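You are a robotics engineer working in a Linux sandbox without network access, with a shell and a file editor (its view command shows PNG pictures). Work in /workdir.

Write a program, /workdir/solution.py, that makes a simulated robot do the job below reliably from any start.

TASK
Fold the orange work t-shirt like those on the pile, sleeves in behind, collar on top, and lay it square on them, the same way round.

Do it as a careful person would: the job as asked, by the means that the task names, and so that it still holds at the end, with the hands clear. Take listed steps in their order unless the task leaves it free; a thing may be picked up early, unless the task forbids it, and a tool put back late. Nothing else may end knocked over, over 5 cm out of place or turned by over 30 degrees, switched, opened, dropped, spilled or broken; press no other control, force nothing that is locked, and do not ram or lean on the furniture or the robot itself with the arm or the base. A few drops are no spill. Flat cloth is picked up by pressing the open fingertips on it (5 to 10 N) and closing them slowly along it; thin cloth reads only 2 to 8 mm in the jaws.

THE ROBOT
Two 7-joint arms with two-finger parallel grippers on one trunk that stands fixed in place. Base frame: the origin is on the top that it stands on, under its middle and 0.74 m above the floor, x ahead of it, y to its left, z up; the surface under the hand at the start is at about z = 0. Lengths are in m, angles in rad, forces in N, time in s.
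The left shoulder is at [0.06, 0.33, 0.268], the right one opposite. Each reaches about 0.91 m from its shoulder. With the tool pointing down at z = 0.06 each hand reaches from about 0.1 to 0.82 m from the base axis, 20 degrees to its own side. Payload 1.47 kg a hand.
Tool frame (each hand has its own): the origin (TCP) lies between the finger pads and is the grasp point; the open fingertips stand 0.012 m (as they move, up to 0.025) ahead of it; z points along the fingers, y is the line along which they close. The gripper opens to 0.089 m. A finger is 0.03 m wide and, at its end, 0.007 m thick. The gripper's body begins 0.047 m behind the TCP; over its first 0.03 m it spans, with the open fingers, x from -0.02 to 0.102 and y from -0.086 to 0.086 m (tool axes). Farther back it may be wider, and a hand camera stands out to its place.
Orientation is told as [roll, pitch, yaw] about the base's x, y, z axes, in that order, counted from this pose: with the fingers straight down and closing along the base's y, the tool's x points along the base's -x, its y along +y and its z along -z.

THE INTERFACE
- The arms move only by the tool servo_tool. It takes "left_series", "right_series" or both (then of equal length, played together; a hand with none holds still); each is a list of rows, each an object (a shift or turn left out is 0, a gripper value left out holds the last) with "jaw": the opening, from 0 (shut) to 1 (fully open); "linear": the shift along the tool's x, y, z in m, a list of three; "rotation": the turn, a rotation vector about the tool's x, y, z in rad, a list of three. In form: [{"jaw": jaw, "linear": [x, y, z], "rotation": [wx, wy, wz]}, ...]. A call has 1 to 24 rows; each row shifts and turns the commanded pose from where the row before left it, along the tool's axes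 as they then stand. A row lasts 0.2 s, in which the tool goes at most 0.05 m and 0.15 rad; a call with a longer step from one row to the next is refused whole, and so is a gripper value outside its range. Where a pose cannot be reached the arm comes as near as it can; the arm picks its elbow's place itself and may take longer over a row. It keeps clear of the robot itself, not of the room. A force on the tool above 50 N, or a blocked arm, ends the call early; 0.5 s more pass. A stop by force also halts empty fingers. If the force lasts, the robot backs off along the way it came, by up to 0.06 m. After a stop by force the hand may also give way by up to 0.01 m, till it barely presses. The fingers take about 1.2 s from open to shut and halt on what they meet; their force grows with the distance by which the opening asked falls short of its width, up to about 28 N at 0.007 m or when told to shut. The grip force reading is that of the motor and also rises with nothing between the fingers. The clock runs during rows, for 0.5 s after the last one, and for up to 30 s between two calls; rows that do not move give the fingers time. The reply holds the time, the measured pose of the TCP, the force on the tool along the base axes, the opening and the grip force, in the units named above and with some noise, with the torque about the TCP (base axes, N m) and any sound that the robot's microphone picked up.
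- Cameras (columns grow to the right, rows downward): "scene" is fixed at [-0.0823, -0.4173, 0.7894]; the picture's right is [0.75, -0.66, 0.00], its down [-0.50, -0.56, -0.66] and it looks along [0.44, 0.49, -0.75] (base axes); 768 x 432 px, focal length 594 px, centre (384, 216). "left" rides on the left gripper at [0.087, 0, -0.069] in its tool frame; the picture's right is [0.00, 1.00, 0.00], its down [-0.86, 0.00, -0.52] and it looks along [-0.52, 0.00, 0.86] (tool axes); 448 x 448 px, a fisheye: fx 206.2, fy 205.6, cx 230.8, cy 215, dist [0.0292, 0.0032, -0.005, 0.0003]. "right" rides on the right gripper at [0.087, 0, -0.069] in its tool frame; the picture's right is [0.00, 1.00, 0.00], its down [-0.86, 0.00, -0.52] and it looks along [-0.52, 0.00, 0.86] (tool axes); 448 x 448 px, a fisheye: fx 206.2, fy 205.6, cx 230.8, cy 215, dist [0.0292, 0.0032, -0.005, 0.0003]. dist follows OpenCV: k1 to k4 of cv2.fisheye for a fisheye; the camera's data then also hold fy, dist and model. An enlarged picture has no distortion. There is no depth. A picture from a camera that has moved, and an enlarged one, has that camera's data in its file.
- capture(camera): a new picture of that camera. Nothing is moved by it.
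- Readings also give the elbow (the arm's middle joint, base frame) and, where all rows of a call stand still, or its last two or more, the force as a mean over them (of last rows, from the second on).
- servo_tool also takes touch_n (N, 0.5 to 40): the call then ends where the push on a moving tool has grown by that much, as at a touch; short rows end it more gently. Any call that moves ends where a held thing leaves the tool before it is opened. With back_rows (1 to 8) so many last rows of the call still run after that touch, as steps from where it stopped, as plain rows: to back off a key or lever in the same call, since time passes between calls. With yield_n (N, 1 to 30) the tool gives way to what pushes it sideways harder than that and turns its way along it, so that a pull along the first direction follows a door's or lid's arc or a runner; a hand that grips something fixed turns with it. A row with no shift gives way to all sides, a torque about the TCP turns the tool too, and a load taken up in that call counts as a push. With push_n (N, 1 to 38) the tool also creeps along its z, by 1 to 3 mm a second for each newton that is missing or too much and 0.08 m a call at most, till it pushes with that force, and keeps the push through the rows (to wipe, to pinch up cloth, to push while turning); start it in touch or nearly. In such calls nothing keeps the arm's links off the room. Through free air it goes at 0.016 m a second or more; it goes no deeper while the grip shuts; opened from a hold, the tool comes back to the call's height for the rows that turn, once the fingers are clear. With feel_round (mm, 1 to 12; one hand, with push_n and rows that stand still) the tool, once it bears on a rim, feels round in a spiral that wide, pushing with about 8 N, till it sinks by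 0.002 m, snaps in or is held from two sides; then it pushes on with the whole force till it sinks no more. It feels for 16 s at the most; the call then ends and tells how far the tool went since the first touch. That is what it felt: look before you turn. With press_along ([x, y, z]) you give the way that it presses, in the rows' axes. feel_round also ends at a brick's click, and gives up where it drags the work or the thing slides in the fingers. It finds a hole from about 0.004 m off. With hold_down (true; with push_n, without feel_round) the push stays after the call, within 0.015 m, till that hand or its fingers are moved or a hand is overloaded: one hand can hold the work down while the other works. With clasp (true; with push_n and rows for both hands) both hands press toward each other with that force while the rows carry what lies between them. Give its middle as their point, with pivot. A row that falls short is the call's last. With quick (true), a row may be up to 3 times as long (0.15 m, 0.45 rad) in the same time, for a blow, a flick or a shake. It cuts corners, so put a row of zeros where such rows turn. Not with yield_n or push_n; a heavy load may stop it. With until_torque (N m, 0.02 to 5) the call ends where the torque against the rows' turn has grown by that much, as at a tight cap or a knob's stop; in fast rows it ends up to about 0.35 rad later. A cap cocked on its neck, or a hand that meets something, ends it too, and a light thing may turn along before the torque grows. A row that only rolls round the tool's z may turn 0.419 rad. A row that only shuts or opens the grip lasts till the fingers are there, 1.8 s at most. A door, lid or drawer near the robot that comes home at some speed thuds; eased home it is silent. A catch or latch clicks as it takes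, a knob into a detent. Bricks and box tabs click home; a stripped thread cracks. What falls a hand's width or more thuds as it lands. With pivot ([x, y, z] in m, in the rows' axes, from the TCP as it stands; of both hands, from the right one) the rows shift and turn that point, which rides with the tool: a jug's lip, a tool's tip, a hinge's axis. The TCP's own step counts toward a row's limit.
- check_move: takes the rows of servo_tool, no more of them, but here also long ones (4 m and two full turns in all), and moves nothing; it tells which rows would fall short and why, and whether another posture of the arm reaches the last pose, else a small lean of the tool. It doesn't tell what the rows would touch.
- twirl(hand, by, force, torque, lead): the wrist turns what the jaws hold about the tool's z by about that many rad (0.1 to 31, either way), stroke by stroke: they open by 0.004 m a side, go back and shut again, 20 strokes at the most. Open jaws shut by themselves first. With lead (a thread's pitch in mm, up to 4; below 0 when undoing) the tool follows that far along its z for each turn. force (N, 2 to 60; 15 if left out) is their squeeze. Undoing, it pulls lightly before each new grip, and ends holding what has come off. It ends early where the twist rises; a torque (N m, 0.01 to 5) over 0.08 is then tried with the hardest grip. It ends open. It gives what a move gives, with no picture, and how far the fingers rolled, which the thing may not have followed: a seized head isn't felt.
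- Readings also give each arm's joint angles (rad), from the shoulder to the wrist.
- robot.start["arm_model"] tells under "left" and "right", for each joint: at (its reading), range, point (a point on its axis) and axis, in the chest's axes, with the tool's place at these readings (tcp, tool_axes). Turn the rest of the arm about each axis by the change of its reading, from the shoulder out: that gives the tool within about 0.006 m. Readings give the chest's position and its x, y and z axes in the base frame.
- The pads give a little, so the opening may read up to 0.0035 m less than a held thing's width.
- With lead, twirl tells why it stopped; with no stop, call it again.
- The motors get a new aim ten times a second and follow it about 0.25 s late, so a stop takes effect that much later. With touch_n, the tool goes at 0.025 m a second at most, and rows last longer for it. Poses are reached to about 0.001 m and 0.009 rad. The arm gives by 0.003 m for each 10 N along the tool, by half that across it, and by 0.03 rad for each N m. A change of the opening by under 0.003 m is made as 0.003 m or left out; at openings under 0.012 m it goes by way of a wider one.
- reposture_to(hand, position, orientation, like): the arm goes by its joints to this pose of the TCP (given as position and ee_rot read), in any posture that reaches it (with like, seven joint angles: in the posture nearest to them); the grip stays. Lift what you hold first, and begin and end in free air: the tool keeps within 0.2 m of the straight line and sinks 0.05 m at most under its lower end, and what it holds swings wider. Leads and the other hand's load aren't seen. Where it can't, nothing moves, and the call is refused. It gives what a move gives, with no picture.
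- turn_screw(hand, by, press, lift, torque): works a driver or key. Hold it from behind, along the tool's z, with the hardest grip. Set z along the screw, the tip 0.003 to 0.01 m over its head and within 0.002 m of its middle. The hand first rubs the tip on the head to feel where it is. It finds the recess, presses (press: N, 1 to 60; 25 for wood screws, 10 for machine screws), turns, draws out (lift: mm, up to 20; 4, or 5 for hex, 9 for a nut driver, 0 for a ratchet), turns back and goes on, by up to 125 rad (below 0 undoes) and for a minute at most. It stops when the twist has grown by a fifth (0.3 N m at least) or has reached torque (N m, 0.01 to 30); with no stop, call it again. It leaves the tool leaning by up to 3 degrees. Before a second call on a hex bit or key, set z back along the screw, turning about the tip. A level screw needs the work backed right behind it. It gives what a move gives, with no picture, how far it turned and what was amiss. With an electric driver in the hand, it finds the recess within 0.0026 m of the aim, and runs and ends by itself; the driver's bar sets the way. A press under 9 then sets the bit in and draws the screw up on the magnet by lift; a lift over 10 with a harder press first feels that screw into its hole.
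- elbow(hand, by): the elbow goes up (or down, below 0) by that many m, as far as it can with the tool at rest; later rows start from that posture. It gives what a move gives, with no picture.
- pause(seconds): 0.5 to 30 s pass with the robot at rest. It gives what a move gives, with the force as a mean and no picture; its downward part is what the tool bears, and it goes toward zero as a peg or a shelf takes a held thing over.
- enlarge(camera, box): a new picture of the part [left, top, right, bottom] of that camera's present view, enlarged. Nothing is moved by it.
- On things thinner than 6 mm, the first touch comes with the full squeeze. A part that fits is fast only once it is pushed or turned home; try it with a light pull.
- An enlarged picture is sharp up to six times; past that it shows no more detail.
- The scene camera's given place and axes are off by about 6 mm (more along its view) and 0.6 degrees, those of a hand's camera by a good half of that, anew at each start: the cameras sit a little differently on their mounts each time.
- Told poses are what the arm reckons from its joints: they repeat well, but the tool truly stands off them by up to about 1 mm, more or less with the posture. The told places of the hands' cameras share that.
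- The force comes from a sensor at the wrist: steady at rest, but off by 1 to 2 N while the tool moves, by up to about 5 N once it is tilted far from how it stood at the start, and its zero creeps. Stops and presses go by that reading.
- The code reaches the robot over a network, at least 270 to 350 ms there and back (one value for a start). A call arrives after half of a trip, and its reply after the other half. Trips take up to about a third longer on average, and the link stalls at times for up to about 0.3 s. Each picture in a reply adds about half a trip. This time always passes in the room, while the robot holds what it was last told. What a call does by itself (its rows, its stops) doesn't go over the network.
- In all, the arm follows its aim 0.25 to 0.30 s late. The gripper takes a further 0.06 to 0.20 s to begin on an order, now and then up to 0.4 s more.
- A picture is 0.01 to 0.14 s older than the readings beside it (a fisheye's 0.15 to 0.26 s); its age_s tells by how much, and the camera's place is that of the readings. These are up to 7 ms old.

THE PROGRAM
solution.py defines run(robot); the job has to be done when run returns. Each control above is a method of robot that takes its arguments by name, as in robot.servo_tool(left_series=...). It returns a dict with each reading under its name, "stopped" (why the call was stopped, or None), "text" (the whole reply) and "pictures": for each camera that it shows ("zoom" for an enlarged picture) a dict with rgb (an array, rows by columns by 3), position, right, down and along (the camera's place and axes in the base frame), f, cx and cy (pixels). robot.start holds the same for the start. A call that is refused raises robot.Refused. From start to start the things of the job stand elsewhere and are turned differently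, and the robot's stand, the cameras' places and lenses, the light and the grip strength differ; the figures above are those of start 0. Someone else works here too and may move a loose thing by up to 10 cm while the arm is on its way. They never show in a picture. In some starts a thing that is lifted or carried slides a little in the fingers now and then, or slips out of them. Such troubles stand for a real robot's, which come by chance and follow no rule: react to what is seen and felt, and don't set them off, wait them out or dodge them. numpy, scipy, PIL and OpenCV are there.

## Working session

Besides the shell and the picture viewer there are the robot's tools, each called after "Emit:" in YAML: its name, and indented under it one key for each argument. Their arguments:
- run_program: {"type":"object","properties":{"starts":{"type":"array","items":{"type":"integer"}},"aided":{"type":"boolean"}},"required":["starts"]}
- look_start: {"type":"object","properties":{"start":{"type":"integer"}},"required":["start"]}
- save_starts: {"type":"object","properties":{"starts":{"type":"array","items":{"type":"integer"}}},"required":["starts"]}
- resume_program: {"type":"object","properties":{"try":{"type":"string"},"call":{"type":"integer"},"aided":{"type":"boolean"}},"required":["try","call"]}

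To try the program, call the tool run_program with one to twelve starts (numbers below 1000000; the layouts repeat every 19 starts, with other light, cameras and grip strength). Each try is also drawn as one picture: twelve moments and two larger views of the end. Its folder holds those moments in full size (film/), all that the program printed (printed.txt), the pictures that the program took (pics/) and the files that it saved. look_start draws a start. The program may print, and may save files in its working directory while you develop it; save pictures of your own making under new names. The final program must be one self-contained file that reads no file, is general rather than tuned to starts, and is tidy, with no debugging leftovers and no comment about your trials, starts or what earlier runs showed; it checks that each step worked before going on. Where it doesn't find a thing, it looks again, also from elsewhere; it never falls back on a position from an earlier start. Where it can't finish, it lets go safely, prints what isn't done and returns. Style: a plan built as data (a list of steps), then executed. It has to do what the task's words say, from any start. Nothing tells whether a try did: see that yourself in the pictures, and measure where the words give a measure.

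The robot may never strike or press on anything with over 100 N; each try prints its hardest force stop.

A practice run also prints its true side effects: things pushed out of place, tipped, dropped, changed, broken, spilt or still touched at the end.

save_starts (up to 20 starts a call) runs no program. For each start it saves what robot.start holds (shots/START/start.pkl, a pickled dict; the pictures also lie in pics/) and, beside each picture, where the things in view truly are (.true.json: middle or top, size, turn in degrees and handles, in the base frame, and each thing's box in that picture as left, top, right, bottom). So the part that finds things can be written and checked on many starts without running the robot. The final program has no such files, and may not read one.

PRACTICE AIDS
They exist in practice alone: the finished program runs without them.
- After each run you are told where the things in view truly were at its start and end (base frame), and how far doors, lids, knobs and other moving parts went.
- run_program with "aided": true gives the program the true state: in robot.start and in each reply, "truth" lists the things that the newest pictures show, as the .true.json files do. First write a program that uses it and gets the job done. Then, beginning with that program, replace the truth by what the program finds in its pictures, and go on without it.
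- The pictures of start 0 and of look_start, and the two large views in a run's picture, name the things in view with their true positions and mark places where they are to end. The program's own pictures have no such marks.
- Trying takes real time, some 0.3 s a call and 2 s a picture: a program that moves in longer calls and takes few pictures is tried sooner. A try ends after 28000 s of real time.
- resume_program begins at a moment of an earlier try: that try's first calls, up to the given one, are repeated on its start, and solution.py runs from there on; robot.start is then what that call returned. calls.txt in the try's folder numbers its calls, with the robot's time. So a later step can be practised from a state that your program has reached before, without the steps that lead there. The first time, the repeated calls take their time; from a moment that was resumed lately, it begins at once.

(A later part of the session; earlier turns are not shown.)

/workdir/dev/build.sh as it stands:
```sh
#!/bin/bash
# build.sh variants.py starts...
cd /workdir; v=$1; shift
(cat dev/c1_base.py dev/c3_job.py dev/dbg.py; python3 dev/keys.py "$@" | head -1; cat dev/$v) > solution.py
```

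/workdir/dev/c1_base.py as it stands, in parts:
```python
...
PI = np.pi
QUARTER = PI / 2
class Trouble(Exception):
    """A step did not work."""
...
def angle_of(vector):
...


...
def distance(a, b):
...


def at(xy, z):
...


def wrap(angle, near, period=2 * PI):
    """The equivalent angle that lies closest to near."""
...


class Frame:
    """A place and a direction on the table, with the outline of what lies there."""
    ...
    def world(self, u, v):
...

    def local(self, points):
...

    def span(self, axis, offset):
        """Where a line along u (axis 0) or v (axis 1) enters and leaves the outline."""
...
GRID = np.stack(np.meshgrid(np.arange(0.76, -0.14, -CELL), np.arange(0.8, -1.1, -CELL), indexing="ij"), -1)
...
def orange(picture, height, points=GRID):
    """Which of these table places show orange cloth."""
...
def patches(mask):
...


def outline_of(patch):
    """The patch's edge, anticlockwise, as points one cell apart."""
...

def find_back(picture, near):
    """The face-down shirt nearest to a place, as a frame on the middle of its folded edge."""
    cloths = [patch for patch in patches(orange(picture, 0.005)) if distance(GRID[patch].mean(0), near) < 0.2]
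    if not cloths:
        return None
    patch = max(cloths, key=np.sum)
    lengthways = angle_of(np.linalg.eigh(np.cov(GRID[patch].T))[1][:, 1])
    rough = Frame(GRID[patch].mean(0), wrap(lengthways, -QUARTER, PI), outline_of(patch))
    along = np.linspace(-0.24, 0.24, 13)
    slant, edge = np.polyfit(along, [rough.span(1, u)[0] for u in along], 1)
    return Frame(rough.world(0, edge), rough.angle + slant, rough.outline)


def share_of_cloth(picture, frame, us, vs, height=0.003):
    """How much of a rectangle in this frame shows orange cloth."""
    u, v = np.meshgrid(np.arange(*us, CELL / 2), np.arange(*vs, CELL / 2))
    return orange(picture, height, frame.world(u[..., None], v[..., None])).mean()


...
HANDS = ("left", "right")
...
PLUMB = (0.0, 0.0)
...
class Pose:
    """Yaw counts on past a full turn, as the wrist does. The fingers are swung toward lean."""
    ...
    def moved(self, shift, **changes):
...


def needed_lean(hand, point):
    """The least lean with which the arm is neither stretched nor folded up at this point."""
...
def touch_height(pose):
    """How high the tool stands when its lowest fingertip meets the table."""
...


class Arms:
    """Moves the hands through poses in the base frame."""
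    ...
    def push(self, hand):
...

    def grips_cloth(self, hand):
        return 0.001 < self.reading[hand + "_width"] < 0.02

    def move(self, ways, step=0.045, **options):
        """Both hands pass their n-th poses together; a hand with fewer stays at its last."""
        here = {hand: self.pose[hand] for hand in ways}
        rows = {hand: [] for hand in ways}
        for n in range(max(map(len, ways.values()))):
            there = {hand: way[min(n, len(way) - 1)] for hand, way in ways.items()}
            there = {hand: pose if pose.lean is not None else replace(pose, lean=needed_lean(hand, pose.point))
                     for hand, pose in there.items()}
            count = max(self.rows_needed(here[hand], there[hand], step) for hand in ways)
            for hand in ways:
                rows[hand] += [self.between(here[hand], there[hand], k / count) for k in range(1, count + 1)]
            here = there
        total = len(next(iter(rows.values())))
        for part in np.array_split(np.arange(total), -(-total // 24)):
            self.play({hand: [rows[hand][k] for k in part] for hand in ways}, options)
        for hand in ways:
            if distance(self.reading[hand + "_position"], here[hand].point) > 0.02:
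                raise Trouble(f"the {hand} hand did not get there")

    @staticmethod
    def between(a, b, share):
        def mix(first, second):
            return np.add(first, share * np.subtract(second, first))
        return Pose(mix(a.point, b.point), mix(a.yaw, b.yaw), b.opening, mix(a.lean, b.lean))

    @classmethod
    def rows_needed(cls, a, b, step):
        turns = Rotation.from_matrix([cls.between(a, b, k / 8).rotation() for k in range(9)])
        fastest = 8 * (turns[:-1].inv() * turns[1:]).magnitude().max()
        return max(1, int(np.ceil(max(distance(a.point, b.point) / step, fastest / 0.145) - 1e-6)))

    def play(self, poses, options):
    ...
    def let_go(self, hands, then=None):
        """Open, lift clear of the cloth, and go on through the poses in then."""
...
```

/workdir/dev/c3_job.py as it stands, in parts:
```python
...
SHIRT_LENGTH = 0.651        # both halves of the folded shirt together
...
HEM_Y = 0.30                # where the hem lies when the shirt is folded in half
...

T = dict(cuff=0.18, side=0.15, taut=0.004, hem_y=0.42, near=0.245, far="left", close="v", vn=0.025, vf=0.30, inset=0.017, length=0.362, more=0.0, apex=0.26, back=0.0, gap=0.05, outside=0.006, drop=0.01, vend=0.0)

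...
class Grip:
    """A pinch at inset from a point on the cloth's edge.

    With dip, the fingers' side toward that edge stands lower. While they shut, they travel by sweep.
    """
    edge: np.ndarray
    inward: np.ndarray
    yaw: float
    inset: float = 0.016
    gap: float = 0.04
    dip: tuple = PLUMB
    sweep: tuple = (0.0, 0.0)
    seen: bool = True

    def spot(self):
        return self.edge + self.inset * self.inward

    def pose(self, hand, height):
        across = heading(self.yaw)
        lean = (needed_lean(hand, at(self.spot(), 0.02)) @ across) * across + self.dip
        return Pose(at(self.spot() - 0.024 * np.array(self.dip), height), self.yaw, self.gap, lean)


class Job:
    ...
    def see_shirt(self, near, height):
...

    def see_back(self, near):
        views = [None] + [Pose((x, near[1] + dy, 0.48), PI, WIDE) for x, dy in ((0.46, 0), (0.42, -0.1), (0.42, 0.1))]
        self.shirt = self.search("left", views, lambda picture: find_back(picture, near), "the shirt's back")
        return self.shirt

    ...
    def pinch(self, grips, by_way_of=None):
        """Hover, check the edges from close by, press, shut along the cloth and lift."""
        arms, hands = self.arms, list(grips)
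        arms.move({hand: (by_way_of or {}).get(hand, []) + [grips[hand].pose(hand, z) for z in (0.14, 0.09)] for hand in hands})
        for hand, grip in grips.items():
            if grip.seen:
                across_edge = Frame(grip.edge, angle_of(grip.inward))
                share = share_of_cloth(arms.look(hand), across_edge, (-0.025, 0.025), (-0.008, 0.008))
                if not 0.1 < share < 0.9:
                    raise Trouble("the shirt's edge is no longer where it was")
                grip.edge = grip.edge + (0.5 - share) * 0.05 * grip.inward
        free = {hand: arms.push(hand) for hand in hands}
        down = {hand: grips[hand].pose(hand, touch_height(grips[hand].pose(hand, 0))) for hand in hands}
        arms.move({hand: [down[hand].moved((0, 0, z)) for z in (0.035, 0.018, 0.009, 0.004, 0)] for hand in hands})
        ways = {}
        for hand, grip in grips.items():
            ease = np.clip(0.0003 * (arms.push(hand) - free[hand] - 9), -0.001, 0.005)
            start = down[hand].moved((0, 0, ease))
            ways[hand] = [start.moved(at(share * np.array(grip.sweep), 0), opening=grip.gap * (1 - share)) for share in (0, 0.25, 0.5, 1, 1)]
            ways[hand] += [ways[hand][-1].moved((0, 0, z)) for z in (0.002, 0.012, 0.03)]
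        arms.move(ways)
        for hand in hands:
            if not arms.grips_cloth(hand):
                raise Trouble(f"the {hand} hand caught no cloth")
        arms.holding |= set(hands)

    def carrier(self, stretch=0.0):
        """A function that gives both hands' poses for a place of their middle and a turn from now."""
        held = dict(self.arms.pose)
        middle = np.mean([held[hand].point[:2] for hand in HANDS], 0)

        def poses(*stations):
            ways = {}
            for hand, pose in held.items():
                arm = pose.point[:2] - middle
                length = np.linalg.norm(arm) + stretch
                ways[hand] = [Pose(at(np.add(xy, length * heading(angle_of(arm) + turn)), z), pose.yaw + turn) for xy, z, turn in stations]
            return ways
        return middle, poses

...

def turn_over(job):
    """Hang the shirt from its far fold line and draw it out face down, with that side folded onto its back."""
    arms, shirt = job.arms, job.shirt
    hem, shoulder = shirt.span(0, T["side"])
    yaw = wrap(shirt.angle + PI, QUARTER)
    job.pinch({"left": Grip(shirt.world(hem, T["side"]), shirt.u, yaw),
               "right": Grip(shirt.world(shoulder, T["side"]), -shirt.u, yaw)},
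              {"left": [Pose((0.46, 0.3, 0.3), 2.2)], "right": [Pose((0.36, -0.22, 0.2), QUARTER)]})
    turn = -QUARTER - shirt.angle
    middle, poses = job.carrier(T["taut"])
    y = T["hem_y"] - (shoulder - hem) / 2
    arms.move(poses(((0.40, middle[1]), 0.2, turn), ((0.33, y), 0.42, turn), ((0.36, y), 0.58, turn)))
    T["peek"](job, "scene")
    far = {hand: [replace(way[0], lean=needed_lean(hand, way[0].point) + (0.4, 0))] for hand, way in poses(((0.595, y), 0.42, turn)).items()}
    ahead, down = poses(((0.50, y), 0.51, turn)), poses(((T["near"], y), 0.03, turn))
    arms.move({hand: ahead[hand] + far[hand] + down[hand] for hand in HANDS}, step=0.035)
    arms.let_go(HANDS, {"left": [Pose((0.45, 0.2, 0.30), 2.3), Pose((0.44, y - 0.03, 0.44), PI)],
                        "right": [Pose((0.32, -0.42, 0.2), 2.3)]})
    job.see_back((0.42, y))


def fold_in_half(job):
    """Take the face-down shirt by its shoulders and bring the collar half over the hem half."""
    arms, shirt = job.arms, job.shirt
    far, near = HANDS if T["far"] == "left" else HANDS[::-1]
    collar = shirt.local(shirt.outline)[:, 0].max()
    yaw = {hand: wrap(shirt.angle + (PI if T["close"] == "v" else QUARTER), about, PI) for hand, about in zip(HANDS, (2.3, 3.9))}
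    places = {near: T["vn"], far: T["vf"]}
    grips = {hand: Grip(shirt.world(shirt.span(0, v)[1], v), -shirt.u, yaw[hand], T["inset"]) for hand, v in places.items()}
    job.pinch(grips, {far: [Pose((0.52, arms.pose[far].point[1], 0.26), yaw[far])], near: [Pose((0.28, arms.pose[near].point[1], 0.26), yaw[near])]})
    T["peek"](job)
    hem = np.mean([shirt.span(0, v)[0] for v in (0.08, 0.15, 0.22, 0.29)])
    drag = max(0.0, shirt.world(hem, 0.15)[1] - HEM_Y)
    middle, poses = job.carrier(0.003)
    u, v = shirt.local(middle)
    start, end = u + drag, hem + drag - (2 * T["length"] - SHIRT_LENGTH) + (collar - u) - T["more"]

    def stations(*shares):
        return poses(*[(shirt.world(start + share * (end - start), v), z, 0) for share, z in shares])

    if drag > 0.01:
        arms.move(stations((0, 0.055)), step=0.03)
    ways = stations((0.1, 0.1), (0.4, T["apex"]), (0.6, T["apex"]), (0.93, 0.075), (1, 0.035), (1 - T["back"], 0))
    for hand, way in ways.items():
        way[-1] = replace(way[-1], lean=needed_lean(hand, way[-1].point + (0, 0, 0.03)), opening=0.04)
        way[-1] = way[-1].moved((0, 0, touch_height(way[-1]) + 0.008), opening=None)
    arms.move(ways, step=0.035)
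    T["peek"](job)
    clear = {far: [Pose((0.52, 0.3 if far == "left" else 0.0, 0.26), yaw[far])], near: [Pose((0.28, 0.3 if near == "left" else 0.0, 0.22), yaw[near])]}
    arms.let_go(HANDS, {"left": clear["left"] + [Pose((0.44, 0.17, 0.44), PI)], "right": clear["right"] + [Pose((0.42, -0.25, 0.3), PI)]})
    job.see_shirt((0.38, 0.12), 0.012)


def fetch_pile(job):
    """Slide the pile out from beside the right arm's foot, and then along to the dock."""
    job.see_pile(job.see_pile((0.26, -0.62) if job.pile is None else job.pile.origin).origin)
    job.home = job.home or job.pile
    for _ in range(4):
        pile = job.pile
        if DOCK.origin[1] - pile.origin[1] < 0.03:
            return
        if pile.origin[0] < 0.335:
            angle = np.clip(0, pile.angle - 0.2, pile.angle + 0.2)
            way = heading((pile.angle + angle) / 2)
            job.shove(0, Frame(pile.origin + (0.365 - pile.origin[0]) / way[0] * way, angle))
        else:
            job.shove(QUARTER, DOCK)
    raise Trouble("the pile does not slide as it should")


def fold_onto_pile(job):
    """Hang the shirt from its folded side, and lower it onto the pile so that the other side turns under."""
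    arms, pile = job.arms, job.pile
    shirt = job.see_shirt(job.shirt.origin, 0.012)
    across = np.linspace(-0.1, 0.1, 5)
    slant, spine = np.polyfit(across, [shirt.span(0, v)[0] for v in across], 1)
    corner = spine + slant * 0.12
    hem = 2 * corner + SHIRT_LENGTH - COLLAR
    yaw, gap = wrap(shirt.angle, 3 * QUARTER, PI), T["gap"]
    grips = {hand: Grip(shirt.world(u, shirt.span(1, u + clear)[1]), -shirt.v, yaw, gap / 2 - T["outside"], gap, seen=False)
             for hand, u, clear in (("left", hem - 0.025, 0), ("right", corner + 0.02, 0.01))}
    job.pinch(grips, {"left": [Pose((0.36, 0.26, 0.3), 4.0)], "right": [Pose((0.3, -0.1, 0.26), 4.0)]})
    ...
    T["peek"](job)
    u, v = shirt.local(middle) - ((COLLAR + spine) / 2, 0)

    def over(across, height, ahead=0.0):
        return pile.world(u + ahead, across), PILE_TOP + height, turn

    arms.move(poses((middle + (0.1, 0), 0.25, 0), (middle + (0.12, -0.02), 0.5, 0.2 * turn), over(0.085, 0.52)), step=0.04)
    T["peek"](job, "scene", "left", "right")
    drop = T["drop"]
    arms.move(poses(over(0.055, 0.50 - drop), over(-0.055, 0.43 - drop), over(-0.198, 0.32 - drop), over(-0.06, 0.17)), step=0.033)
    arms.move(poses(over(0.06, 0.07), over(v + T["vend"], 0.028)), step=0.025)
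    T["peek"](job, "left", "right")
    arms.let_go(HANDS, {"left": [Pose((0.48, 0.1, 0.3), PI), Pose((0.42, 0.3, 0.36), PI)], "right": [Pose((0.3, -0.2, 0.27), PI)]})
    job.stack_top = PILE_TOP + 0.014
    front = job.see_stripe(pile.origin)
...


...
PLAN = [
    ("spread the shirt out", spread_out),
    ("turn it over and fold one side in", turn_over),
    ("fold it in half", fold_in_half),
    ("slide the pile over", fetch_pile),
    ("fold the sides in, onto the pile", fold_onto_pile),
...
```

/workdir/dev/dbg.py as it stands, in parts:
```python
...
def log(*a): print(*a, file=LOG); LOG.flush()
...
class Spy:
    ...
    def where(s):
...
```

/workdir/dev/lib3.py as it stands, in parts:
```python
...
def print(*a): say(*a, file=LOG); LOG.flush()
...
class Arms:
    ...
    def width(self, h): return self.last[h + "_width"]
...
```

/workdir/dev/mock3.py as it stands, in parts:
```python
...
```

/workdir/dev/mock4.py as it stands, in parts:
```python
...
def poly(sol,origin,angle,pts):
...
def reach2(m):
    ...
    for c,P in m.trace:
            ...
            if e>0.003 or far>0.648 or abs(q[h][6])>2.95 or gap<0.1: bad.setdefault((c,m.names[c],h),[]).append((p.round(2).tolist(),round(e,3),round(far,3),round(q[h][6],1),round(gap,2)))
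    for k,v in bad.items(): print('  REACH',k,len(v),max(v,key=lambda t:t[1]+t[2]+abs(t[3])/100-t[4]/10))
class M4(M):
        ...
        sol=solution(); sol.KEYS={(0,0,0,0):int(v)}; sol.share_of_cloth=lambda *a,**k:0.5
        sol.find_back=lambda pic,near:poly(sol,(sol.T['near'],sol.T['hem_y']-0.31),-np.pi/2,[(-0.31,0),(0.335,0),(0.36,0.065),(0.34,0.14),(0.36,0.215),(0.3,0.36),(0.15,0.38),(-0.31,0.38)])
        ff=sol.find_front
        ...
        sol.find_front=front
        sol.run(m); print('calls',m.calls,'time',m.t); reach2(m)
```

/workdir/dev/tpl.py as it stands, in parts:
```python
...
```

View /workdir/tmp/o2.jpg

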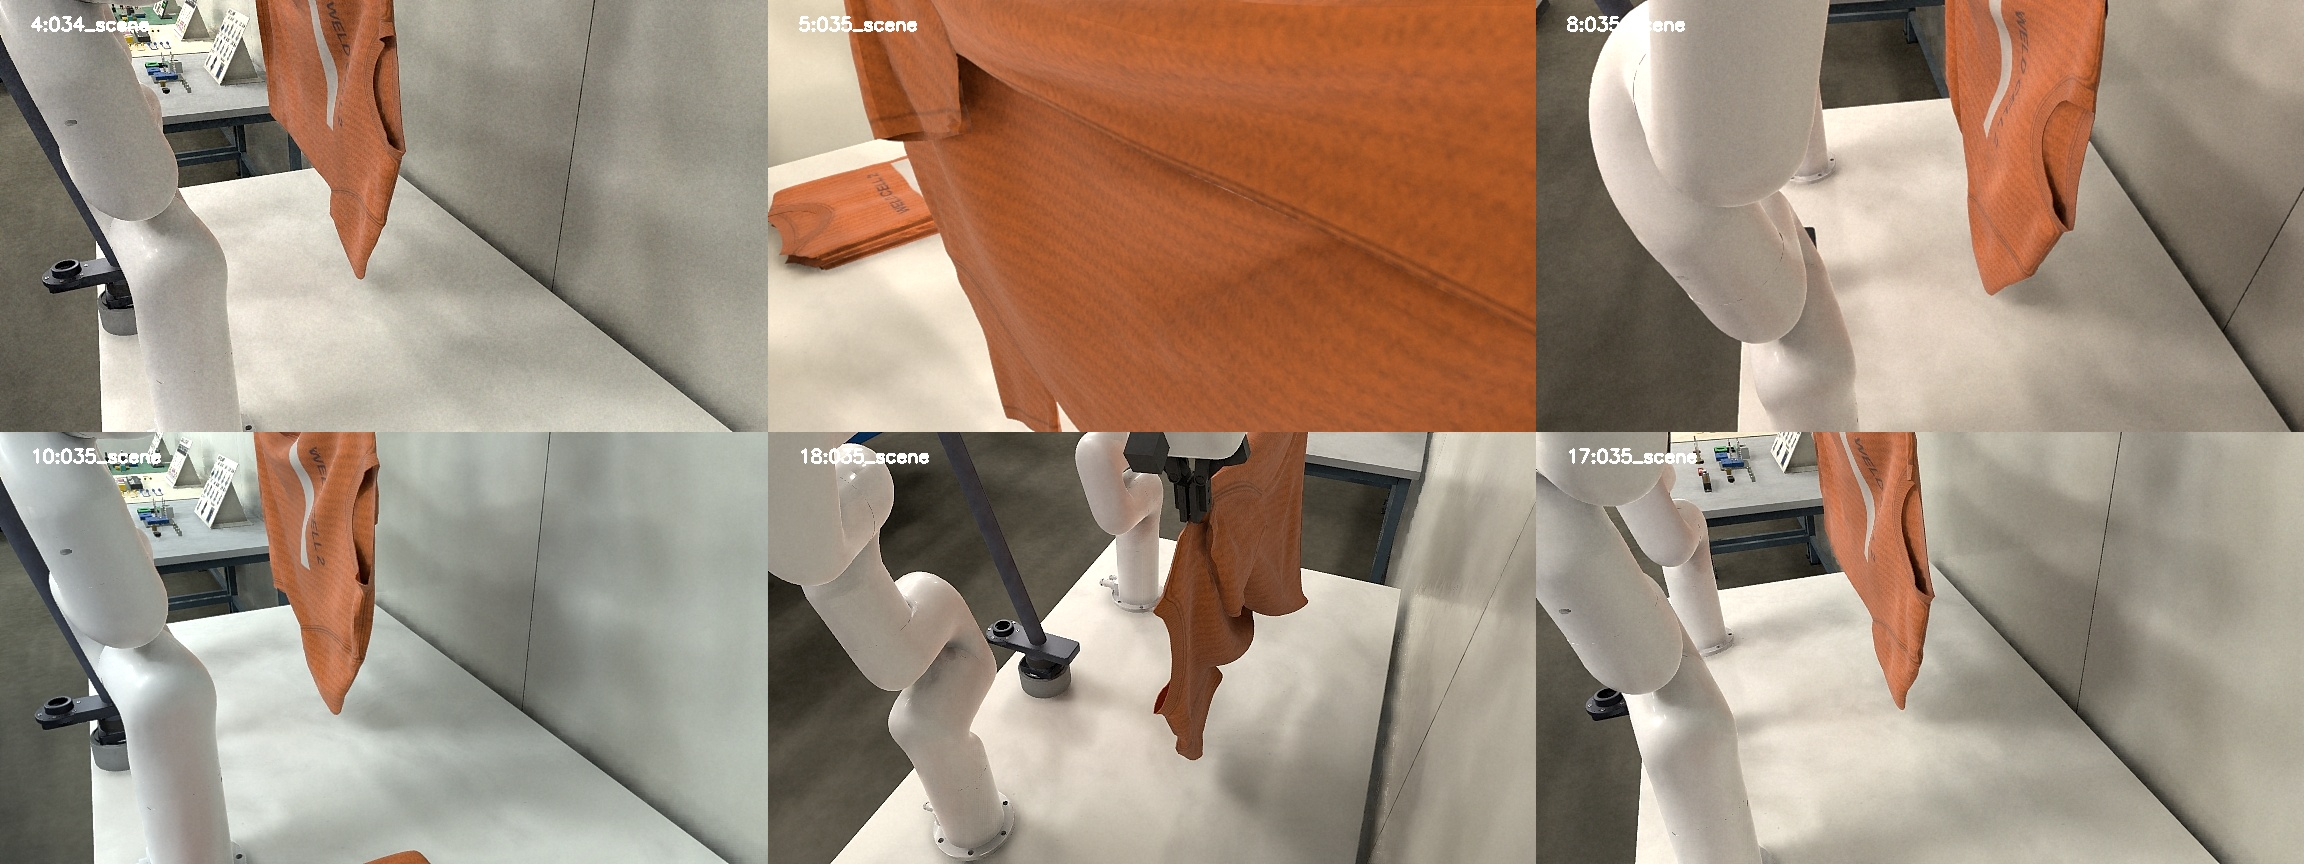

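```bash
cd /workdir; cat > dev/pinches.py <<'EOF'
import sys,glob,re,numpy as np
def pinches(run):
    for d in sorted(glob.glob('/workdir/runs/%s_start*'%run)):
        L=open(d+'/log.txt').read().split('\n'); calls=[]; k=0
        for i,l in enumerate(L):
            if l.startswith('=='):
                rows={}
                for m in L[i+1:i+3]:
                    g=re.match(r'    ([lr]) (\[.*?\]) F (\[.*?\]) M (\[.*?\]) w (\S+) (\S+)',m)
                    if g: rows[g[1]]=dict(p=eval(g[2]),F=eval(g[3]),M=eval(g[4]),w=float(g[5]),g=float(g[6]))
                    else: break
                calls.append((l,rows))
            if l.startswith('PINCH'):
                if len(calls)>2 and all('pinch' in c[0] for c in calls[-3:]):
                    for h in calls[-1][1]:
                        a,b,c=[x[1].get(h) for x in calls[-3:]]
                        if a and b: yield d.split('start')[-1],k,h,round(b['F'][2]-a['F'][2],1),round(b['p'][2],4),c['w'],c['g']
                k+=1
if __name__=='__main__':
    for run in sys.argv[1:]:
        T={}
        for s,k,h,F,z,w,g in pinches(run): T.setdefault((k,h),[]).append('%s:%.0fN/%.1f/%.0f'%(s,F,w*1000,g))
        for key in sorted(T): print(run,key,' '.join(T[key]))
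EOF
python3 dev/pinches.py 015 016 019
```

```text
015 (0, 'r') 0:6N/4.1/28 1:3N/3.6/28 12:5N/3.6/28 14:8N/3.2/28 15:5N/3.8/26 16:9N/3.6/28 18:4N/3.7/24 2:9N/3.5/28 3:7N/3.9/24 6:7N/4.0/28 7:8N/3.6/28 9:10N/4.5/28
015 (1, 'l') 0:6N/4.4/28 1:5N/4.4/27 12:6N/4.0/28 14:4N/3.8/28 15:4N/4.5/26 16:7N/4.0/28 18:7N/4.8/15 2:4N/4.3/28 3:4N/4.5/24 6:6N/4.3/28 7:5N/4.4/28 9:5N/3.9/28
015 (2, 'l') 0:4N/4.1/28 1:5N/3.6/28 12:3N/3.6/28 14:2N/3.8/9 15:2N/3.2/26 16:6N/3.6/28 18:6N/3.9/23 2:3N/3.9/10 3:4N/3.6/24 6:5N/4.0/9 7:4N/4.0/28
015 (2, 'r') 0:12N/3.1/28 1:9N/3.6/28 12:12N/5.0/28 14:11N/4.5/17 15:12N/3.8/16 16:15N/3.6/28 18:10N/4.4/25 2:15N/3.9/6 3:20N/3.6/24 6:14N/4.7/28 7:12N/4.0/28
015 (3, 'l') 0:5N/5.1/28 1:6N/7.6/23 12:4N/9.7/16 14:0N/4.8/10 15:-0N/0.0/19 16:7N/5.2/18 2:2N/5.9/15 6:7N/5.8/4
015 (3, 'r') 0:11N/2.4/27 1:8N/4.4/28 12:8N/6.1/18 14:12N/5.1/28 15:8N/6.1/13 16:9N/4.4/28 2:10N/3.9/27 6:8N/4.7/27
016 (0, 'r') 0:7N/3.7/28 1:6N/3.6/28 12:8N/3.6/8 14:12N/3.5/28 15:7N/3.5/26 17:10N/4.1/9 18:3N/3.7/24 2:6N/3.5/27 3:9N/3.9/24 6:10N/3.6/28 7:10N/3.6/28 9:8N/3.9/7
016 (1, 'l') 0:6N/3.7/28 1:3N/4.4/27 12:5N/4.3/28 14:4N/3.8/28 15:5N/4.5/26 17:6N/4.1/29 18:7N/4.4/24 2:4N/4.3/28 3:4N/3.9/24 6:6N/4.3/17 7:5N/4.4/28 9:5N/3.9/29
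016 (2, 'l') 0:5N/4.4/9 1:4N/4.0/9 12:4N/3.6/28 14:2N/3.5/28 15:3N/4.5/26 17:3N/3.7/27 18:6N/3.7/24 2:3N/4.3/17 3:5N/3.6/24 6:3N/4.0/28 7:3N/4.0/28 9:2N/3.9/17
016 (2, 'r') 0:11N/4.1/28 1:10N/3.6/28 12:13N/5.0/27 14:13N/3.5/28 15:9N/3.2/26 17:15N/4.1/10 18:6N/4.8/24 2:12N/3.9/28 3:15N/3.9/24 6:17N/4.3/28 7:10N/3.6/28 9:12N/3.9/6
016 (3, 'l') 0:2N/8.2/27 1:3N/7.6/11 12:3N/9.7/6 14:1N/5.1/12 15:2N/3.8/26 17:3N/5.1/5 18:6N/6.4/10 2:2N/7.0/20 3:4N/8.4/14 6:7N/11.2/23 7:4N/8.4/25 9:1N/3.9/27
016 (3, 'r') 0:7N/3.1/6 1:14N/4.0/25 12:9N/6.5/12 14:12N/7.0/25 15:8N/3.5/6 17:9N/6.1/18 18:10N/6.4/20 2:13N/4.3/27 3:12N/3.9/23 6:15N/6.1/13 7:7N/4.4/18 9:10N/4.5/28
019 (0, 'r') 10:7N/4.0/8 11:8N/4.1/25 13:8N/3.6/28 17:11N/4.1/28 18:4N/3.7/24 2:7N/3.5/28 3:9N/3.6/24 4:4N/3.6/28 5:9N/4.0/22 7:6N/4.0/8 8:7N/4.1/28 9:8N/4.8/17
019 (1, 'l') 10:6N/4.0/28 11:4N/4.1/25 13:4N/4.0/28 17:6N/4.4/28 18:7N/4.8/16 2:5N/3.9/28 3:4N/4.5/6 4:7N/3.6/28 5:7N/3.6/22 7:6N/4.0/28 8:5N/4.1/28 9:5N/3.9/28
019 (2, 'l') 10:9N/2.6/5 11:4N/4.3/25 13:6N/3.2/28 17:8N/4.4/28 18:8N/2.8/3 2:5N/3.9/28 3:5N/4.8/24 4:6N/4.1/28 5:7N/4.8/22 7:6N/4.4/29 8:6N/2.7/4 9:5N/4.5/28
019 (2, 'r') 10:7N/3.6/7 11:5N/3.5/25 13:6N/4.0/7 17:7N/4.1/10 18:5N/3.7/25 2:6N/4.3/8 3:8N/3.6/24 4:4N/4.1/28 5:7N/4.0/22 7:6N/3.6/28 8:8N/4.1/28 9:7N/3.9/28
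019 (3, 'l') 11:2N/4.3/16 13:4N/0.0/0 17:5N/3.1/28 18:6N/3.7/24 2:4N/3.1/28 3:5N/3.3/24 4:4N/2.8/8 5:5N/4.0/22 7:4N/3.6/12 8:4N/3.2/7 9:3N/3.6/28
019 (3, 'r') 11:7N/3.5/25 13:7N/3.6/28 17:9N/4.1/8 18:10N/6.0/9 2:8N/2.3/5 3:10N/2.4/10 4:10N/4.3/28 5:16N/4.3/22 7:11N/3.6/8 8:10N/1.9/6 9:16N/2.7/28
019 (4, 'l') 17:8N/8.5/18 18:10N/8.5/24 3:9N/6.9/12 4:11N/8.8/26 5:10N/8.9/21 7:11N/4.4/28 9:10N/6.3/19
019 (4, 'r') 17:7N/6.1/9 18:8N/6.9/12 3:7N/6.0/18 4:11N/6.0/22 5:12N/6.7/17 7:14N/4.4/28 9:12N/6.0/20
```

```bash
cd /workdir; python3 dev/sel.py top:0.44,0.62,0.34,0.5,0.0004 019 4 left "pinch" 1 8 10 18 13 4 5 7 17; cp tmp/o.jpg tmp/o1.jpg
```

```text
(no output)
```

View /workdir/tmp/o1.jpg

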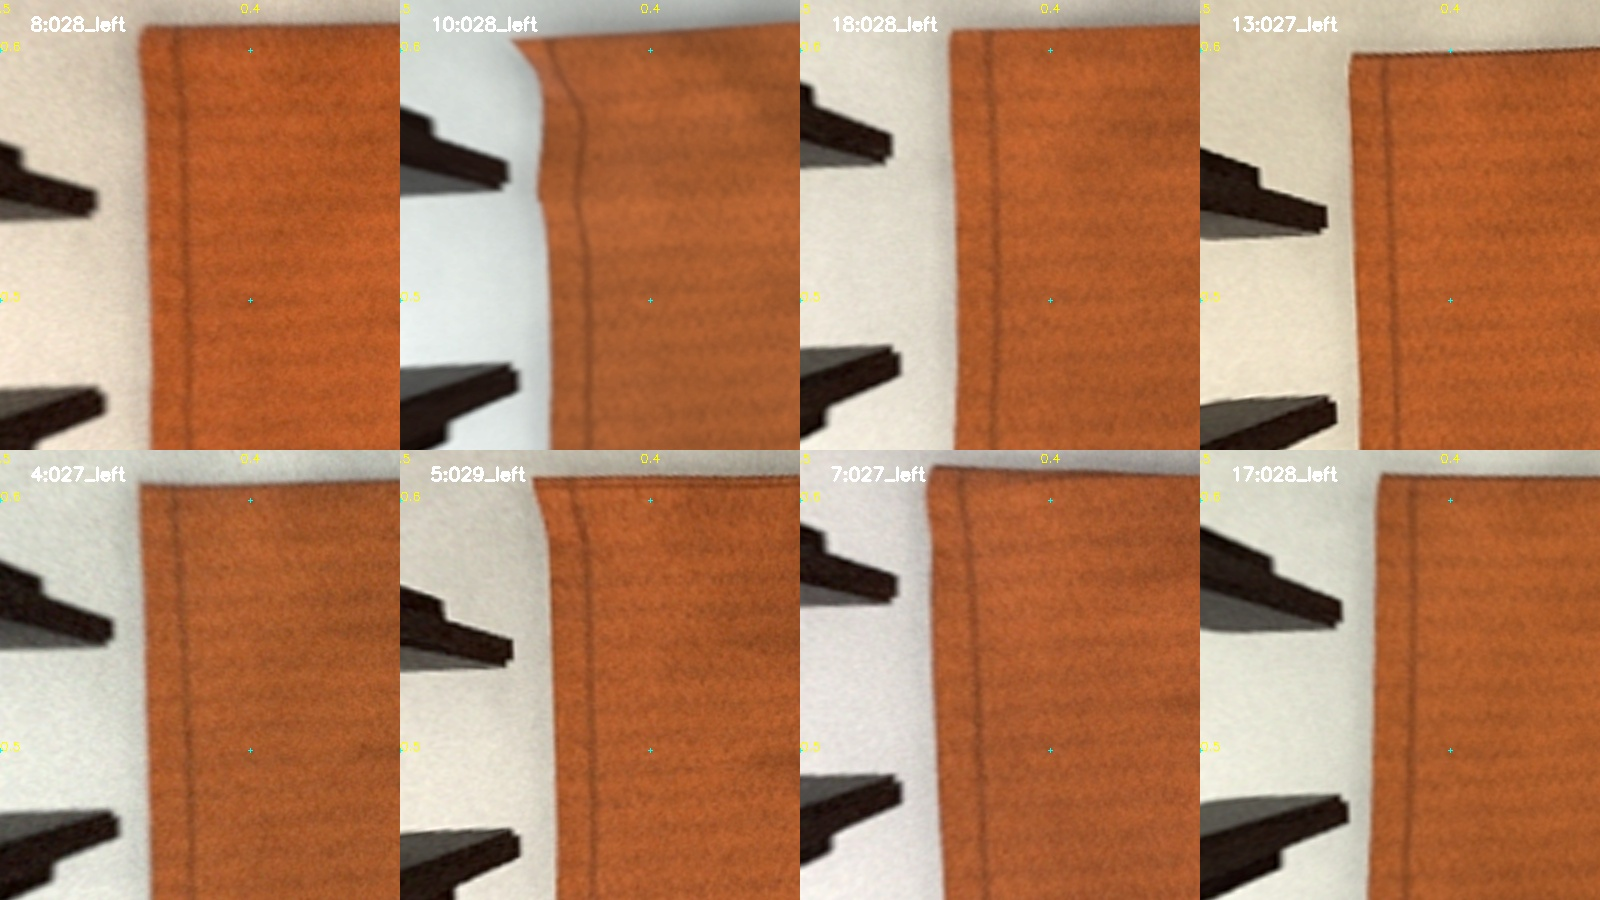

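```bash
cd /workdir; python3 - <<'EOF'
s=open('dev/c1_base.py').read()
a=s.index("def find_back("); b=s.index("def share_of_cloth(")
s=s[:a]+'''def find_folded(picture, near):
    """The cloth at a place, as a frame on the middle of its edge toward the robot, with v into the cloth."""
    cloths = [patch for patch in patches(orange(picture, 0.008)) if distance(GRID[patch].mean(0), near) < 0.2]
    if not cloths:
        return None
    outline = outline_of(max(cloths, key=np.sum))
    middle, _, degrees = cv2.minAreaRect(outline.astype("f4"))
    rough = Frame(middle, wrap(np.radians(degrees), -QUARTER, QUARTER), outline)
    along = 0.75 * rough.local(outline)[:, 0].max() * np.linspace(-1, 1, 13)
    slant, edge = np.polyfit(along, [rough.span(1, u)[0] for u in along], 1)
    return Frame(rough.world(0, edge), rough.angle + slant, outline)


'''+s[b:]
a=s.index("    def move(self, ways"); b=s.index("    @staticmethod\n    def between")
s=s[:a]+'''    def move(self, ways, step=0.045, **options):
        """Both hands pass their n-th poses together; a hand with fewer stays at its last."""
        stations = [{hand: way[min(n, len(way) - 1)] for hand, way in ways.items()} for n in range(max(map(len, ways.values())))]
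        while stations:
            rows = self.rows_through(stations, step)
            count = -(-len(rows) // -(-len(rows) // 24))
            self.play({hand: [row[hand] for row in rows[:count]] for hand in ways}, options)
            for hand, pose in rows[count - 1].items():
                if distance(self.reading[hand + "_position"], pose.point) > 0.03:
                    raise Trouble(f"the {hand} hand did not get there")
            stations = rows[count:]

    def rows_through(self, stations, step):
        here, rows = self.pose, []
        for station in stations:
            there = {hand: pose if pose.lean is not None else replace(pose, lean=needed_lean(hand, pose.point))
                     for hand, pose in station.items()}
            count = max(self.rows_needed(here[hand], there[hand], step) for hand in there)
            rows += [{hand: self.between(here[hand], there[hand], k / count) for hand in there} for k in range(1, count + 1)]
            here = there
        return rows

'''+s[b:]
s=s.replace("fastest / 0.145) - 1e-6)))","fastest / 0.145) - 0.02)))")
open('dev/c1_base.py','w').write(s)

s=open('dev/c3_job.py').read()
s=s.replace("lambda picture: find_back(picture, near), \"the shirt's back\")","lambda picture: find_folded(picture, near), \"the shirt\")")
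s=s.replace('''    sweep: tuple = (0.0, 0.0)
    seen: bool = True
''','''    seen: bool = True
    least: float = 0.0015
''').replace('''    dip: tuple = PLUMB
''','').replace('''        lean = (needed_lean(hand, at(self.spot(), 0.02)) @ across) * across + self.dip
        return Pose(at(self.spot() - 0.024 * np.array(self.dip), height), self.yaw, self.gap, lean)''','''        return Pose(at(self.spot(), height), self.yaw, self.gap, (needed_lean(hand, at(self.spot(), 0.02)) @ across) * across)''')
s=s.replace('''

    With dip, the fingers' side toward that edge stands lower. While they shut, they travel by sweep.
    """''',''' With all its plies caught, the opening reads least or more."""''')
a=s.index("        free = {hand: arms.push(hand) for hand in hands}"); b=s.index("    def carrier(")
s=s[:a]+'''        for attempt in range(3):
            self.press_and_shut(grips)
            grips = {hand: grip for hand, grip in grips.items() if not grip.least < arms.width(hand) < 0.02}
            if not grips:
                break
            if attempt == 2 and not all(map(arms.grips_cloth, grips)):
                raise Trouble(f"the {min(grips)} hand caught no cloth")
            if attempt < 2:
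                grips = {hand: replace(grip, gap=min(grip.gap + 0.01, 0.07), inset=grip.inset + grip.again) for hand, grip in grips.items()}
                arms.move({hand: [arms.pose[hand].moved((0, 0, -0.02)), arms.pose[hand].moved((0, 0, -0.02), opening=grip.gap), grip.pose(hand, 0.07)]
                           for hand, grip in grips.items()})
        arms.holding |= set(hands)

    def press_and_shut(self, grips):
        arms = self.arms
        free = {hand: arms.push(hand) for hand in grips}
        down = {hand: grip.pose(hand, touch_height(grip.pose(hand, 0))) for hand, grip in grips.items()}
        arms.move({hand: [pose.moved((0, 0, z)) for z in (0.035, 0.018, 0.009, 0.004, 0)] for hand, pose in down.items()})
        ways = {}
        for hand, grip in grips.items():
            ease = np.clip(0.0003 * (arms.push(hand) - free[hand] - 9), -0.001, 0.005)
            ways[hand] = [down[hand].moved((0, 0, ease), opening=grip.gap * share) for share in (1, 0.75, 0.5, 0, 0)]
            ways[hand] += [ways[hand][-1].moved((0, 0, z)) for z in (0.002, 0.012, 0.03)]
        arms.move(ways)

'''+s[b:]
s=s.replace("    least: float = 0.0015\n","    least: float = 0.0015\n    again: float = 0.005\n")
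a=s.index("def turn_over(job):"); b=s.index("    turn = -QUARTER - shirt.angle")
s=s[:a]+'''def collar_tips(shirt, middle):
    """Where in the outline the collar's right and left tip are."""
    points = shirt.local(shirt.outline)
    return [np.argmax(np.where(np.abs(points[:, 1] - middle - v) < 0.06, points[:, 0], -1)) for v in (-0.075, 0.075)]


def turn_over(job):
    """Hang the shirt from its far fold line and draw it out face down, with that side folded onto its back."""
    arms, shirt = job.arms, job.shirt
    hem = shirt.span(0, 0.15)[0]
    side = np.clip(shirt.span(1, hem + 0.04)[1] - T["flap"], 0.13, 0.18)
    neck = shirt.local(shirt.outline[collar_tips(shirt, 0)])[:, 1].mean()
    shoulder = shirt.span(0, neck + T["side"])[1]
    yaw = wrap(shirt.angle + PI, QUARTER)
    job.pinch({"left": Grip(shirt.world(hem, side), shirt.u, yaw, T["hem_inset"], T["hem_gap"], least=0.0031),
               "right": Grip(shirt.world(shoulder, neck + T["side"]), -shirt.u, yaw, least=0.0026)},
              {"left": [Pose((0.46, 0.3, 0.3), 2.2)], "right": [Pose((0.36, -0.22, 0.2), QUARTER)]})
'''+s[b:]
s=s.replace("    turn = -QUARTER - shirt.angle\n","    turn = QUARTER - angle_of(arms.pose[\"left\"].point - arms.pose[\"right\"].point)\n")
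a=s.index("def fold_in_half(job):"); b=s.index("def fetch_pile(job):")
s=s[:a]+'''def fold_in_half(job):
    """Take the face-down shirt by its shoulders and bring the collar half over the hem half."""
    arms, shirt = job.arms, job.shirt
    collar = shirt.local(shirt.outline)[:, 0].max()
    yaw = wrap(shirt.angle + 3 * QUARTER, PI)
    twist = {"left": -T["pf"], "right": T["pn"]}
    far = T["vf"] or shirt.span(1, collar - 0.09)[1] - 0.02
    grips = {"left": Grip(shirt.world(shirt.span(0, far)[1], far), -shirt.u, yaw - twist["left"], T["inf"], least=0.0024, again=0.003),
             "right": Grip(shirt.world(shirt.span(0, T["vn"])[1], T["vn"]), -shirt.u, yaw - twist["right"], T["inn"], seen=False, least=0.0026, again=0.003)}
    job.pinch(grips, {"left": [Pose((0.50, 0.05, 0.26), yaw)], "right": [Pose((0.28, -0.36, 0.22), yaw - twist["right"])]})
    T["peek"](job)
    hem = np.mean([shirt.span(0, v)[0] for v in (0.08, 0.15, 0.22, 0.29)])
    drag = max(0.0, shirt.world(hem, 0.15)[1] - HEM_Y)
    middle, poses = job.carrier(T["stretch"])
    u, v = shirt.local(middle)
    start, end = u + drag, hem + drag - (2 * T["length"] - SHIRT_LENGTH) + (collar - u) - T["more"]

    def stations(*shares):
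        ways = poses(*[(shirt.world(start + share * (end - start), v), z, 0) for share, z, _ in shares])
        for hand, way in ways.items():
            way[:] = [replace(pose, yaw=pose.yaw + 2 * turned * twist[hand]) for pose, (_, _, turned) in zip(way, shares)]
        ways["left"] = [replace(pose, lean=np.maximum(needed_lean("left", pose.point), (T["out"], -1))) for pose in ways["left"]]
        return ways

    if drag > 0.01:
        arms.move(stations((0, 0.055, 0)), step=0.03)
    arms.move(stations((0.1, 0.1, 0.15), (0.4, T["apex"], 0.45), (0.6, T["apex"], 0.65), (0.93, 0.075, 1), (1, 0.04, 1), (1 - T["back"], 0.036, 1)), step=0.035)
    T["peek"](job)
    arms.let_go(HANDS, {"left": [Pose((0.50, 0.3, 0.26), PI), Pose((0.44, 0.17, 0.44), PI)],
                        "right": [Pose((0.28, 0.0, 0.22), PI), Pose((0.42, -0.25, 0.3), PI)]})
    job.see_back((0.42, 0.17))


'''+s[b:]
a=s.index("    shirt = job.see_shirt(job.shirt.origin, 0.012)"); b=s.index("    def over(across")
s=s[:a]+'''    shirt = job.see_back(job.shirt.world(0, 0.18))
    across = np.linspace(0.05, 0.25, 5)
    slant, corner = np.polyfit(across, [shirt.span(0, v)[1] for v in across], 1)
    spine = corner + slant * 0.14
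    hem = np.clip(shirt.span(0, shirt.span(1, spine - 0.24)[1] - 0.015)[0], spine - 0.31, spine - 0.26)
    yaw, gap = wrap(shirt.angle, 3 * QUARTER, PI), T["gap"]
    grips = {"left": Grip(shirt.world(hem + 0.025, shirt.span(1, hem + 0.025)[0]), shirt.v, yaw, gap / 2 - T["outside"], gap, False, 0.0068),
             "right": Grip(shirt.world(corner - 0.02, shirt.span(1, corner - 0.03)[0]), shirt.v, yaw, 0.019, 0.05, False, 0.005)}
    job.pinch(grips, {"left": [Pose((0.36, 0.26, 0.3), 4.0)], "right": [Pose((0.3, -0.1, 0.26), 4.0)]})

    turn = wrap(pile.angle + PI - shirt.angle, -QUARTER)
    middle, poses = job.carrier(0.002)
    arms.move(poses((middle + (0.04, 0), 0.12, 0)), step=0.03)
    T["peek"](job)
    u = spine - shirt.local(middle)[0] - (SHIRT_LENGTH - (spine - hem)) / 2

'''+s[b:]
s=s.replace('''    drop = T["drop"]
    arms.move(poses(over(0.055, 0.50 - drop), over(-0.055, 0.43 - drop), over(-0.198, 0.32 - drop), over(-0.06, 0.17)), step=0.033)
    arms.move(poses(over(0.06, 0.07), over(v + T["vend"], 0.028)), step=0.025)''','''    shift = T["shift"]
    arms.move(poses(over(0.055 + shift, 0.49), over(shift - 0.055, 0.42), over(shift - 0.198, 0.31), over(shift - 0.06, 0.17)), step=0.033)
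    arms.move(poses(over(0.07, 0.07), over(T["vend"], 0.028)), step=0.025)''')
a=s.index("T = dict("); b=s.index("\n",a)
s=s[:a]+'T = dict(cuff=0.18, side=0.138, flap=0.088, hem_inset=0.022, hem_gap=0.05, taut=0.004, hem_y=0.42, near=0.245, pn=QUARTER, pf=0.35, vn=0.02, vf=0.265, inf=0.014, inn=0.02, out=0.1, stretch=0.002, length=0.36, more=0.0, apex=0.2, back=0.02, gap=0.06, outside=0.008, shift=0.02, vend=0.122)'+s[b:]
open('dev/c3_job.py','w').write(s)
s=open('dev/c1_base.py').read()
s=s.replace('''    def grips_cloth(self, hand):
        return 0.001 < self.reading[hand + "_width"] < 0.02''','''    def width(self, hand):
        return self.reading[hand + "_width"]

    def grips_cloth(self, hand):
        return 0.001 < self.width(hand) < 0.02''')
open('dev/c1_base.py','w').write(s)
s=open('dev/mock4.py').read()
s=s.replace("sol.find_back=lambda pic,near:poly(","sol.find_folded=lambda pic,near:poly(sol,(0.245,0.18),-np.pi/2,[(0.18,0),(0.18,0.37),(-0.11,0.37),(-0.11,0.28),(-0.16,0.27),(-0.18,0.215),(-0.18,0.065),(-0.15,0)]) if near[1]>0.15 else poly(")
s=s.replace("        sol.run(m);","        sol.Arms.width=lambda s,h:0.009\n        sol.run(m);")
s=s.replace("len(v),max(v,key=lambda t:t[1]+t[2]+abs(t[3])/100-t[4]/10))","len(v),str(max(v,key=lambda t:t[1]+t[2]+abs(t[3])/100-t[4]/10)).replace('np.float64',''))")
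open('dev/mock4.py','w').write(s)
EOF
cat > dev/v20.py <<'EOF'
PLAN.pop()
D = dict(pn=PI / 4)
VARIANTS = [
 dict(),
 dict(**D),
 dict(pn=0, vn=0.042, inn=0.014),
 dict(pn=0, vn=0.025, inn=0.024),
 dict(vf=0.295, hem_gap=0.04),
 dict(vf=0.295, hem_gap=0.04, **D),
 dict(apex=0.14, shift=0.03),
 dict(apex=0.14, shift=0.01, **D),
 dict(vf=None, pf=QUARTER, inf=0.02, out=0.3),
 dict(back=0.0, gap=0.05, **D),
 dict(back=0.0, apex=0.26, gap=0.05),
 dict(pn=-0.3, vn=0.04, inn=0.014, vf=0.245),
]
EOF
dev/build.sh v20.py 4 5 8 10 11 13 7 18 2 9 3 17; python3 dev/mock4.py 0 1 4 8 11 2>&1 | cut -c1-200
```

```text
variant 0 {}
calls 51 time 171.64999999999998
variant 1 {'pn': 0.7853981633974483}
calls 51 time 170.45
variant 4 {'vf': 0.295, 'hem_gap': 0.04}
calls 51 time 171.64999999999998
  REACH (19, 'pinch/fold_in_half', 'left') 4 ([0.54, -0.2, 0.12], (0.0), (0.655), (1.3), (0.18))
  REACH (20, 'press_and_shut/pinch/fold_in_half', 'left') 5 ([0.54, -0.2, 0.06], (0.0), (0.655), (1.3), (0.18))
  REACH (21, 'press_and_shut/pinch/fold_in_half', 'left') 8 ([0.54, -0.2, 0.02], (0.0), (0.655), (1.3), (0.18))
  REACH (22, 'fold_in_half', 'left') 1 ([0.54, -0.23, 0.05], (0.0), (0.65), (1.3), (0.18))
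  REACH (23, 'fold_in_half', 'left') 11 ([0.54, -0.06, 0.2], (0.0), (0.659), (0.9), (0.16))
  REACH (24, 'fold_in_half', 'left') 13 ([0.54, 0.04, 0.2], (0.0), (0.659), (0.6), (0.17))
  REACH (25, 'let_go/fold_in_half', 'left') 6 ([0.54, 0.32, 0.07], (0.0), (0.652), (-0.3), (0.17))
variant 8 {'vf': None, 'pf': 1.5707963267948966, 'inf': 0.02, 'out': 0.3}
calls 51 time 172.65
  REACH (19, 'pinch/fold_in_half', 'left') 5 ([0.59, -0.18, 0.14], (0.0), (0.675), (2.3), (0.16))
  REACH (20, 'press_and_shut/pinch/fold_in_half', 'left') 5 ([0.59, -0.18, 0.06], (0.0), (0.675), (2.3), (0.16))
  REACH (21, 'press_and_shut/pinch/fold_in_half', 'left') 8 ([0.59, -0.18, 0.02], (0.0), (0.675), (2.3), (0.16))
  REACH (22, 'fold_in_half', 'left') 4 ([0.59, -0.21, 0.05], (0.0), (0.67), (2.3), (0.15))
  REACH (23, 'fold_in_half', 'left') 14 ([0.59, -0.02, 0.2], (0.0), (0.69), (0.9), (0.18))
  REACH (24, 'fold_in_half', 'left') 13 ([0.59, 0.06, 0.2], (0.0), (0.683), (0.4), (0.18))
  REACH (25, 'let_go/fold_in_half', 'left') 5 ([0.59, 0.32, 0.1], (0.0), (0.656), (-1.4), (0.15))
variant 11 {'pn': -0.3, 'vn': 0.04, 'inn': 0.014, 'vf': 0.245}
calls 51 time 171.04999999999998
  REACH (19, 'pinch/fold_in_half', 'left') 3 ([0.49, -0.22, 0.12], (0.0), (0.606), (1.4), (0.07))
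  REACH (19, 'pinch/fold_in_half', 'right') 3 ([0.28, -0.23, 0.14], (0.0), (0.404), (0.2), (0.07))
  REACH (20, 'press_and_shut/pinch/fold_in_half', 'left') 5 ([0.49, -0.22, 0.06], (0.0), (0.606), (1.4), (0.07))
  REACH (20, 'press_and_shut/pinch/fold_in_half', 'right') 5 ([0.28, -0.23, 0.06], (0.0), (0.404), (0.2), (0.07))
  REACH (21, 'press_and_shut/pinch/fold_in_half', 'left') 8 ([0.49, -0.22, 0.02], (0.0), (0.606), (1.4), (0.07))
  REACH (21, 'press_and_shut/pinch/fold_in_half', 'right') 8 ([0.28, -0.23, 0.02], (0.0), (0.404), (0.2), (0.07))
  REACH (22, 'fold_in_half', 'left') 4 ([0.49, -0.25, 0.05], (0.0), (0.603), (1.4), (0.08))
  REACH (22, 'fold_in_half', 'right') 4 ([0.28, -0.35, 0.06], (0.0), (0.406), (-0.2), (0.09))
  REACH (23, 'fold_in_half', 'left') 5 ([0.49, -0.28, 0.1], (0.0), (0.603), (1.3), (0.09))
  REACH (23, 'fold_in_half', 'right') 5 ([0.28, -0.22, 0.13], (0.0), (0.408), (0.3), (0.1))
  REACH (24, 'fold_in_half', 'left') 12 ([0.49, 0.07, 0.2], (0.0), (0.609), (0.5), (0.1))
  REACH (24, 'fold_in_half', 'right') 12 ([0.28, 0.18, 0.14], (0.0), (0.406), (1.5), (0.08))
  REACH (25, 'let_go/fold_in_half', 'left') 7 ([0.49, 0.32, 0.17], (0.0), (0.609), (-0.3), (0.07))
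  REACH (25, 'let_go/fold_in_half', 'right') 7 ([0.28, 0.29, 0.15], (0.0), (0.403), (1.6), (0.06))
```

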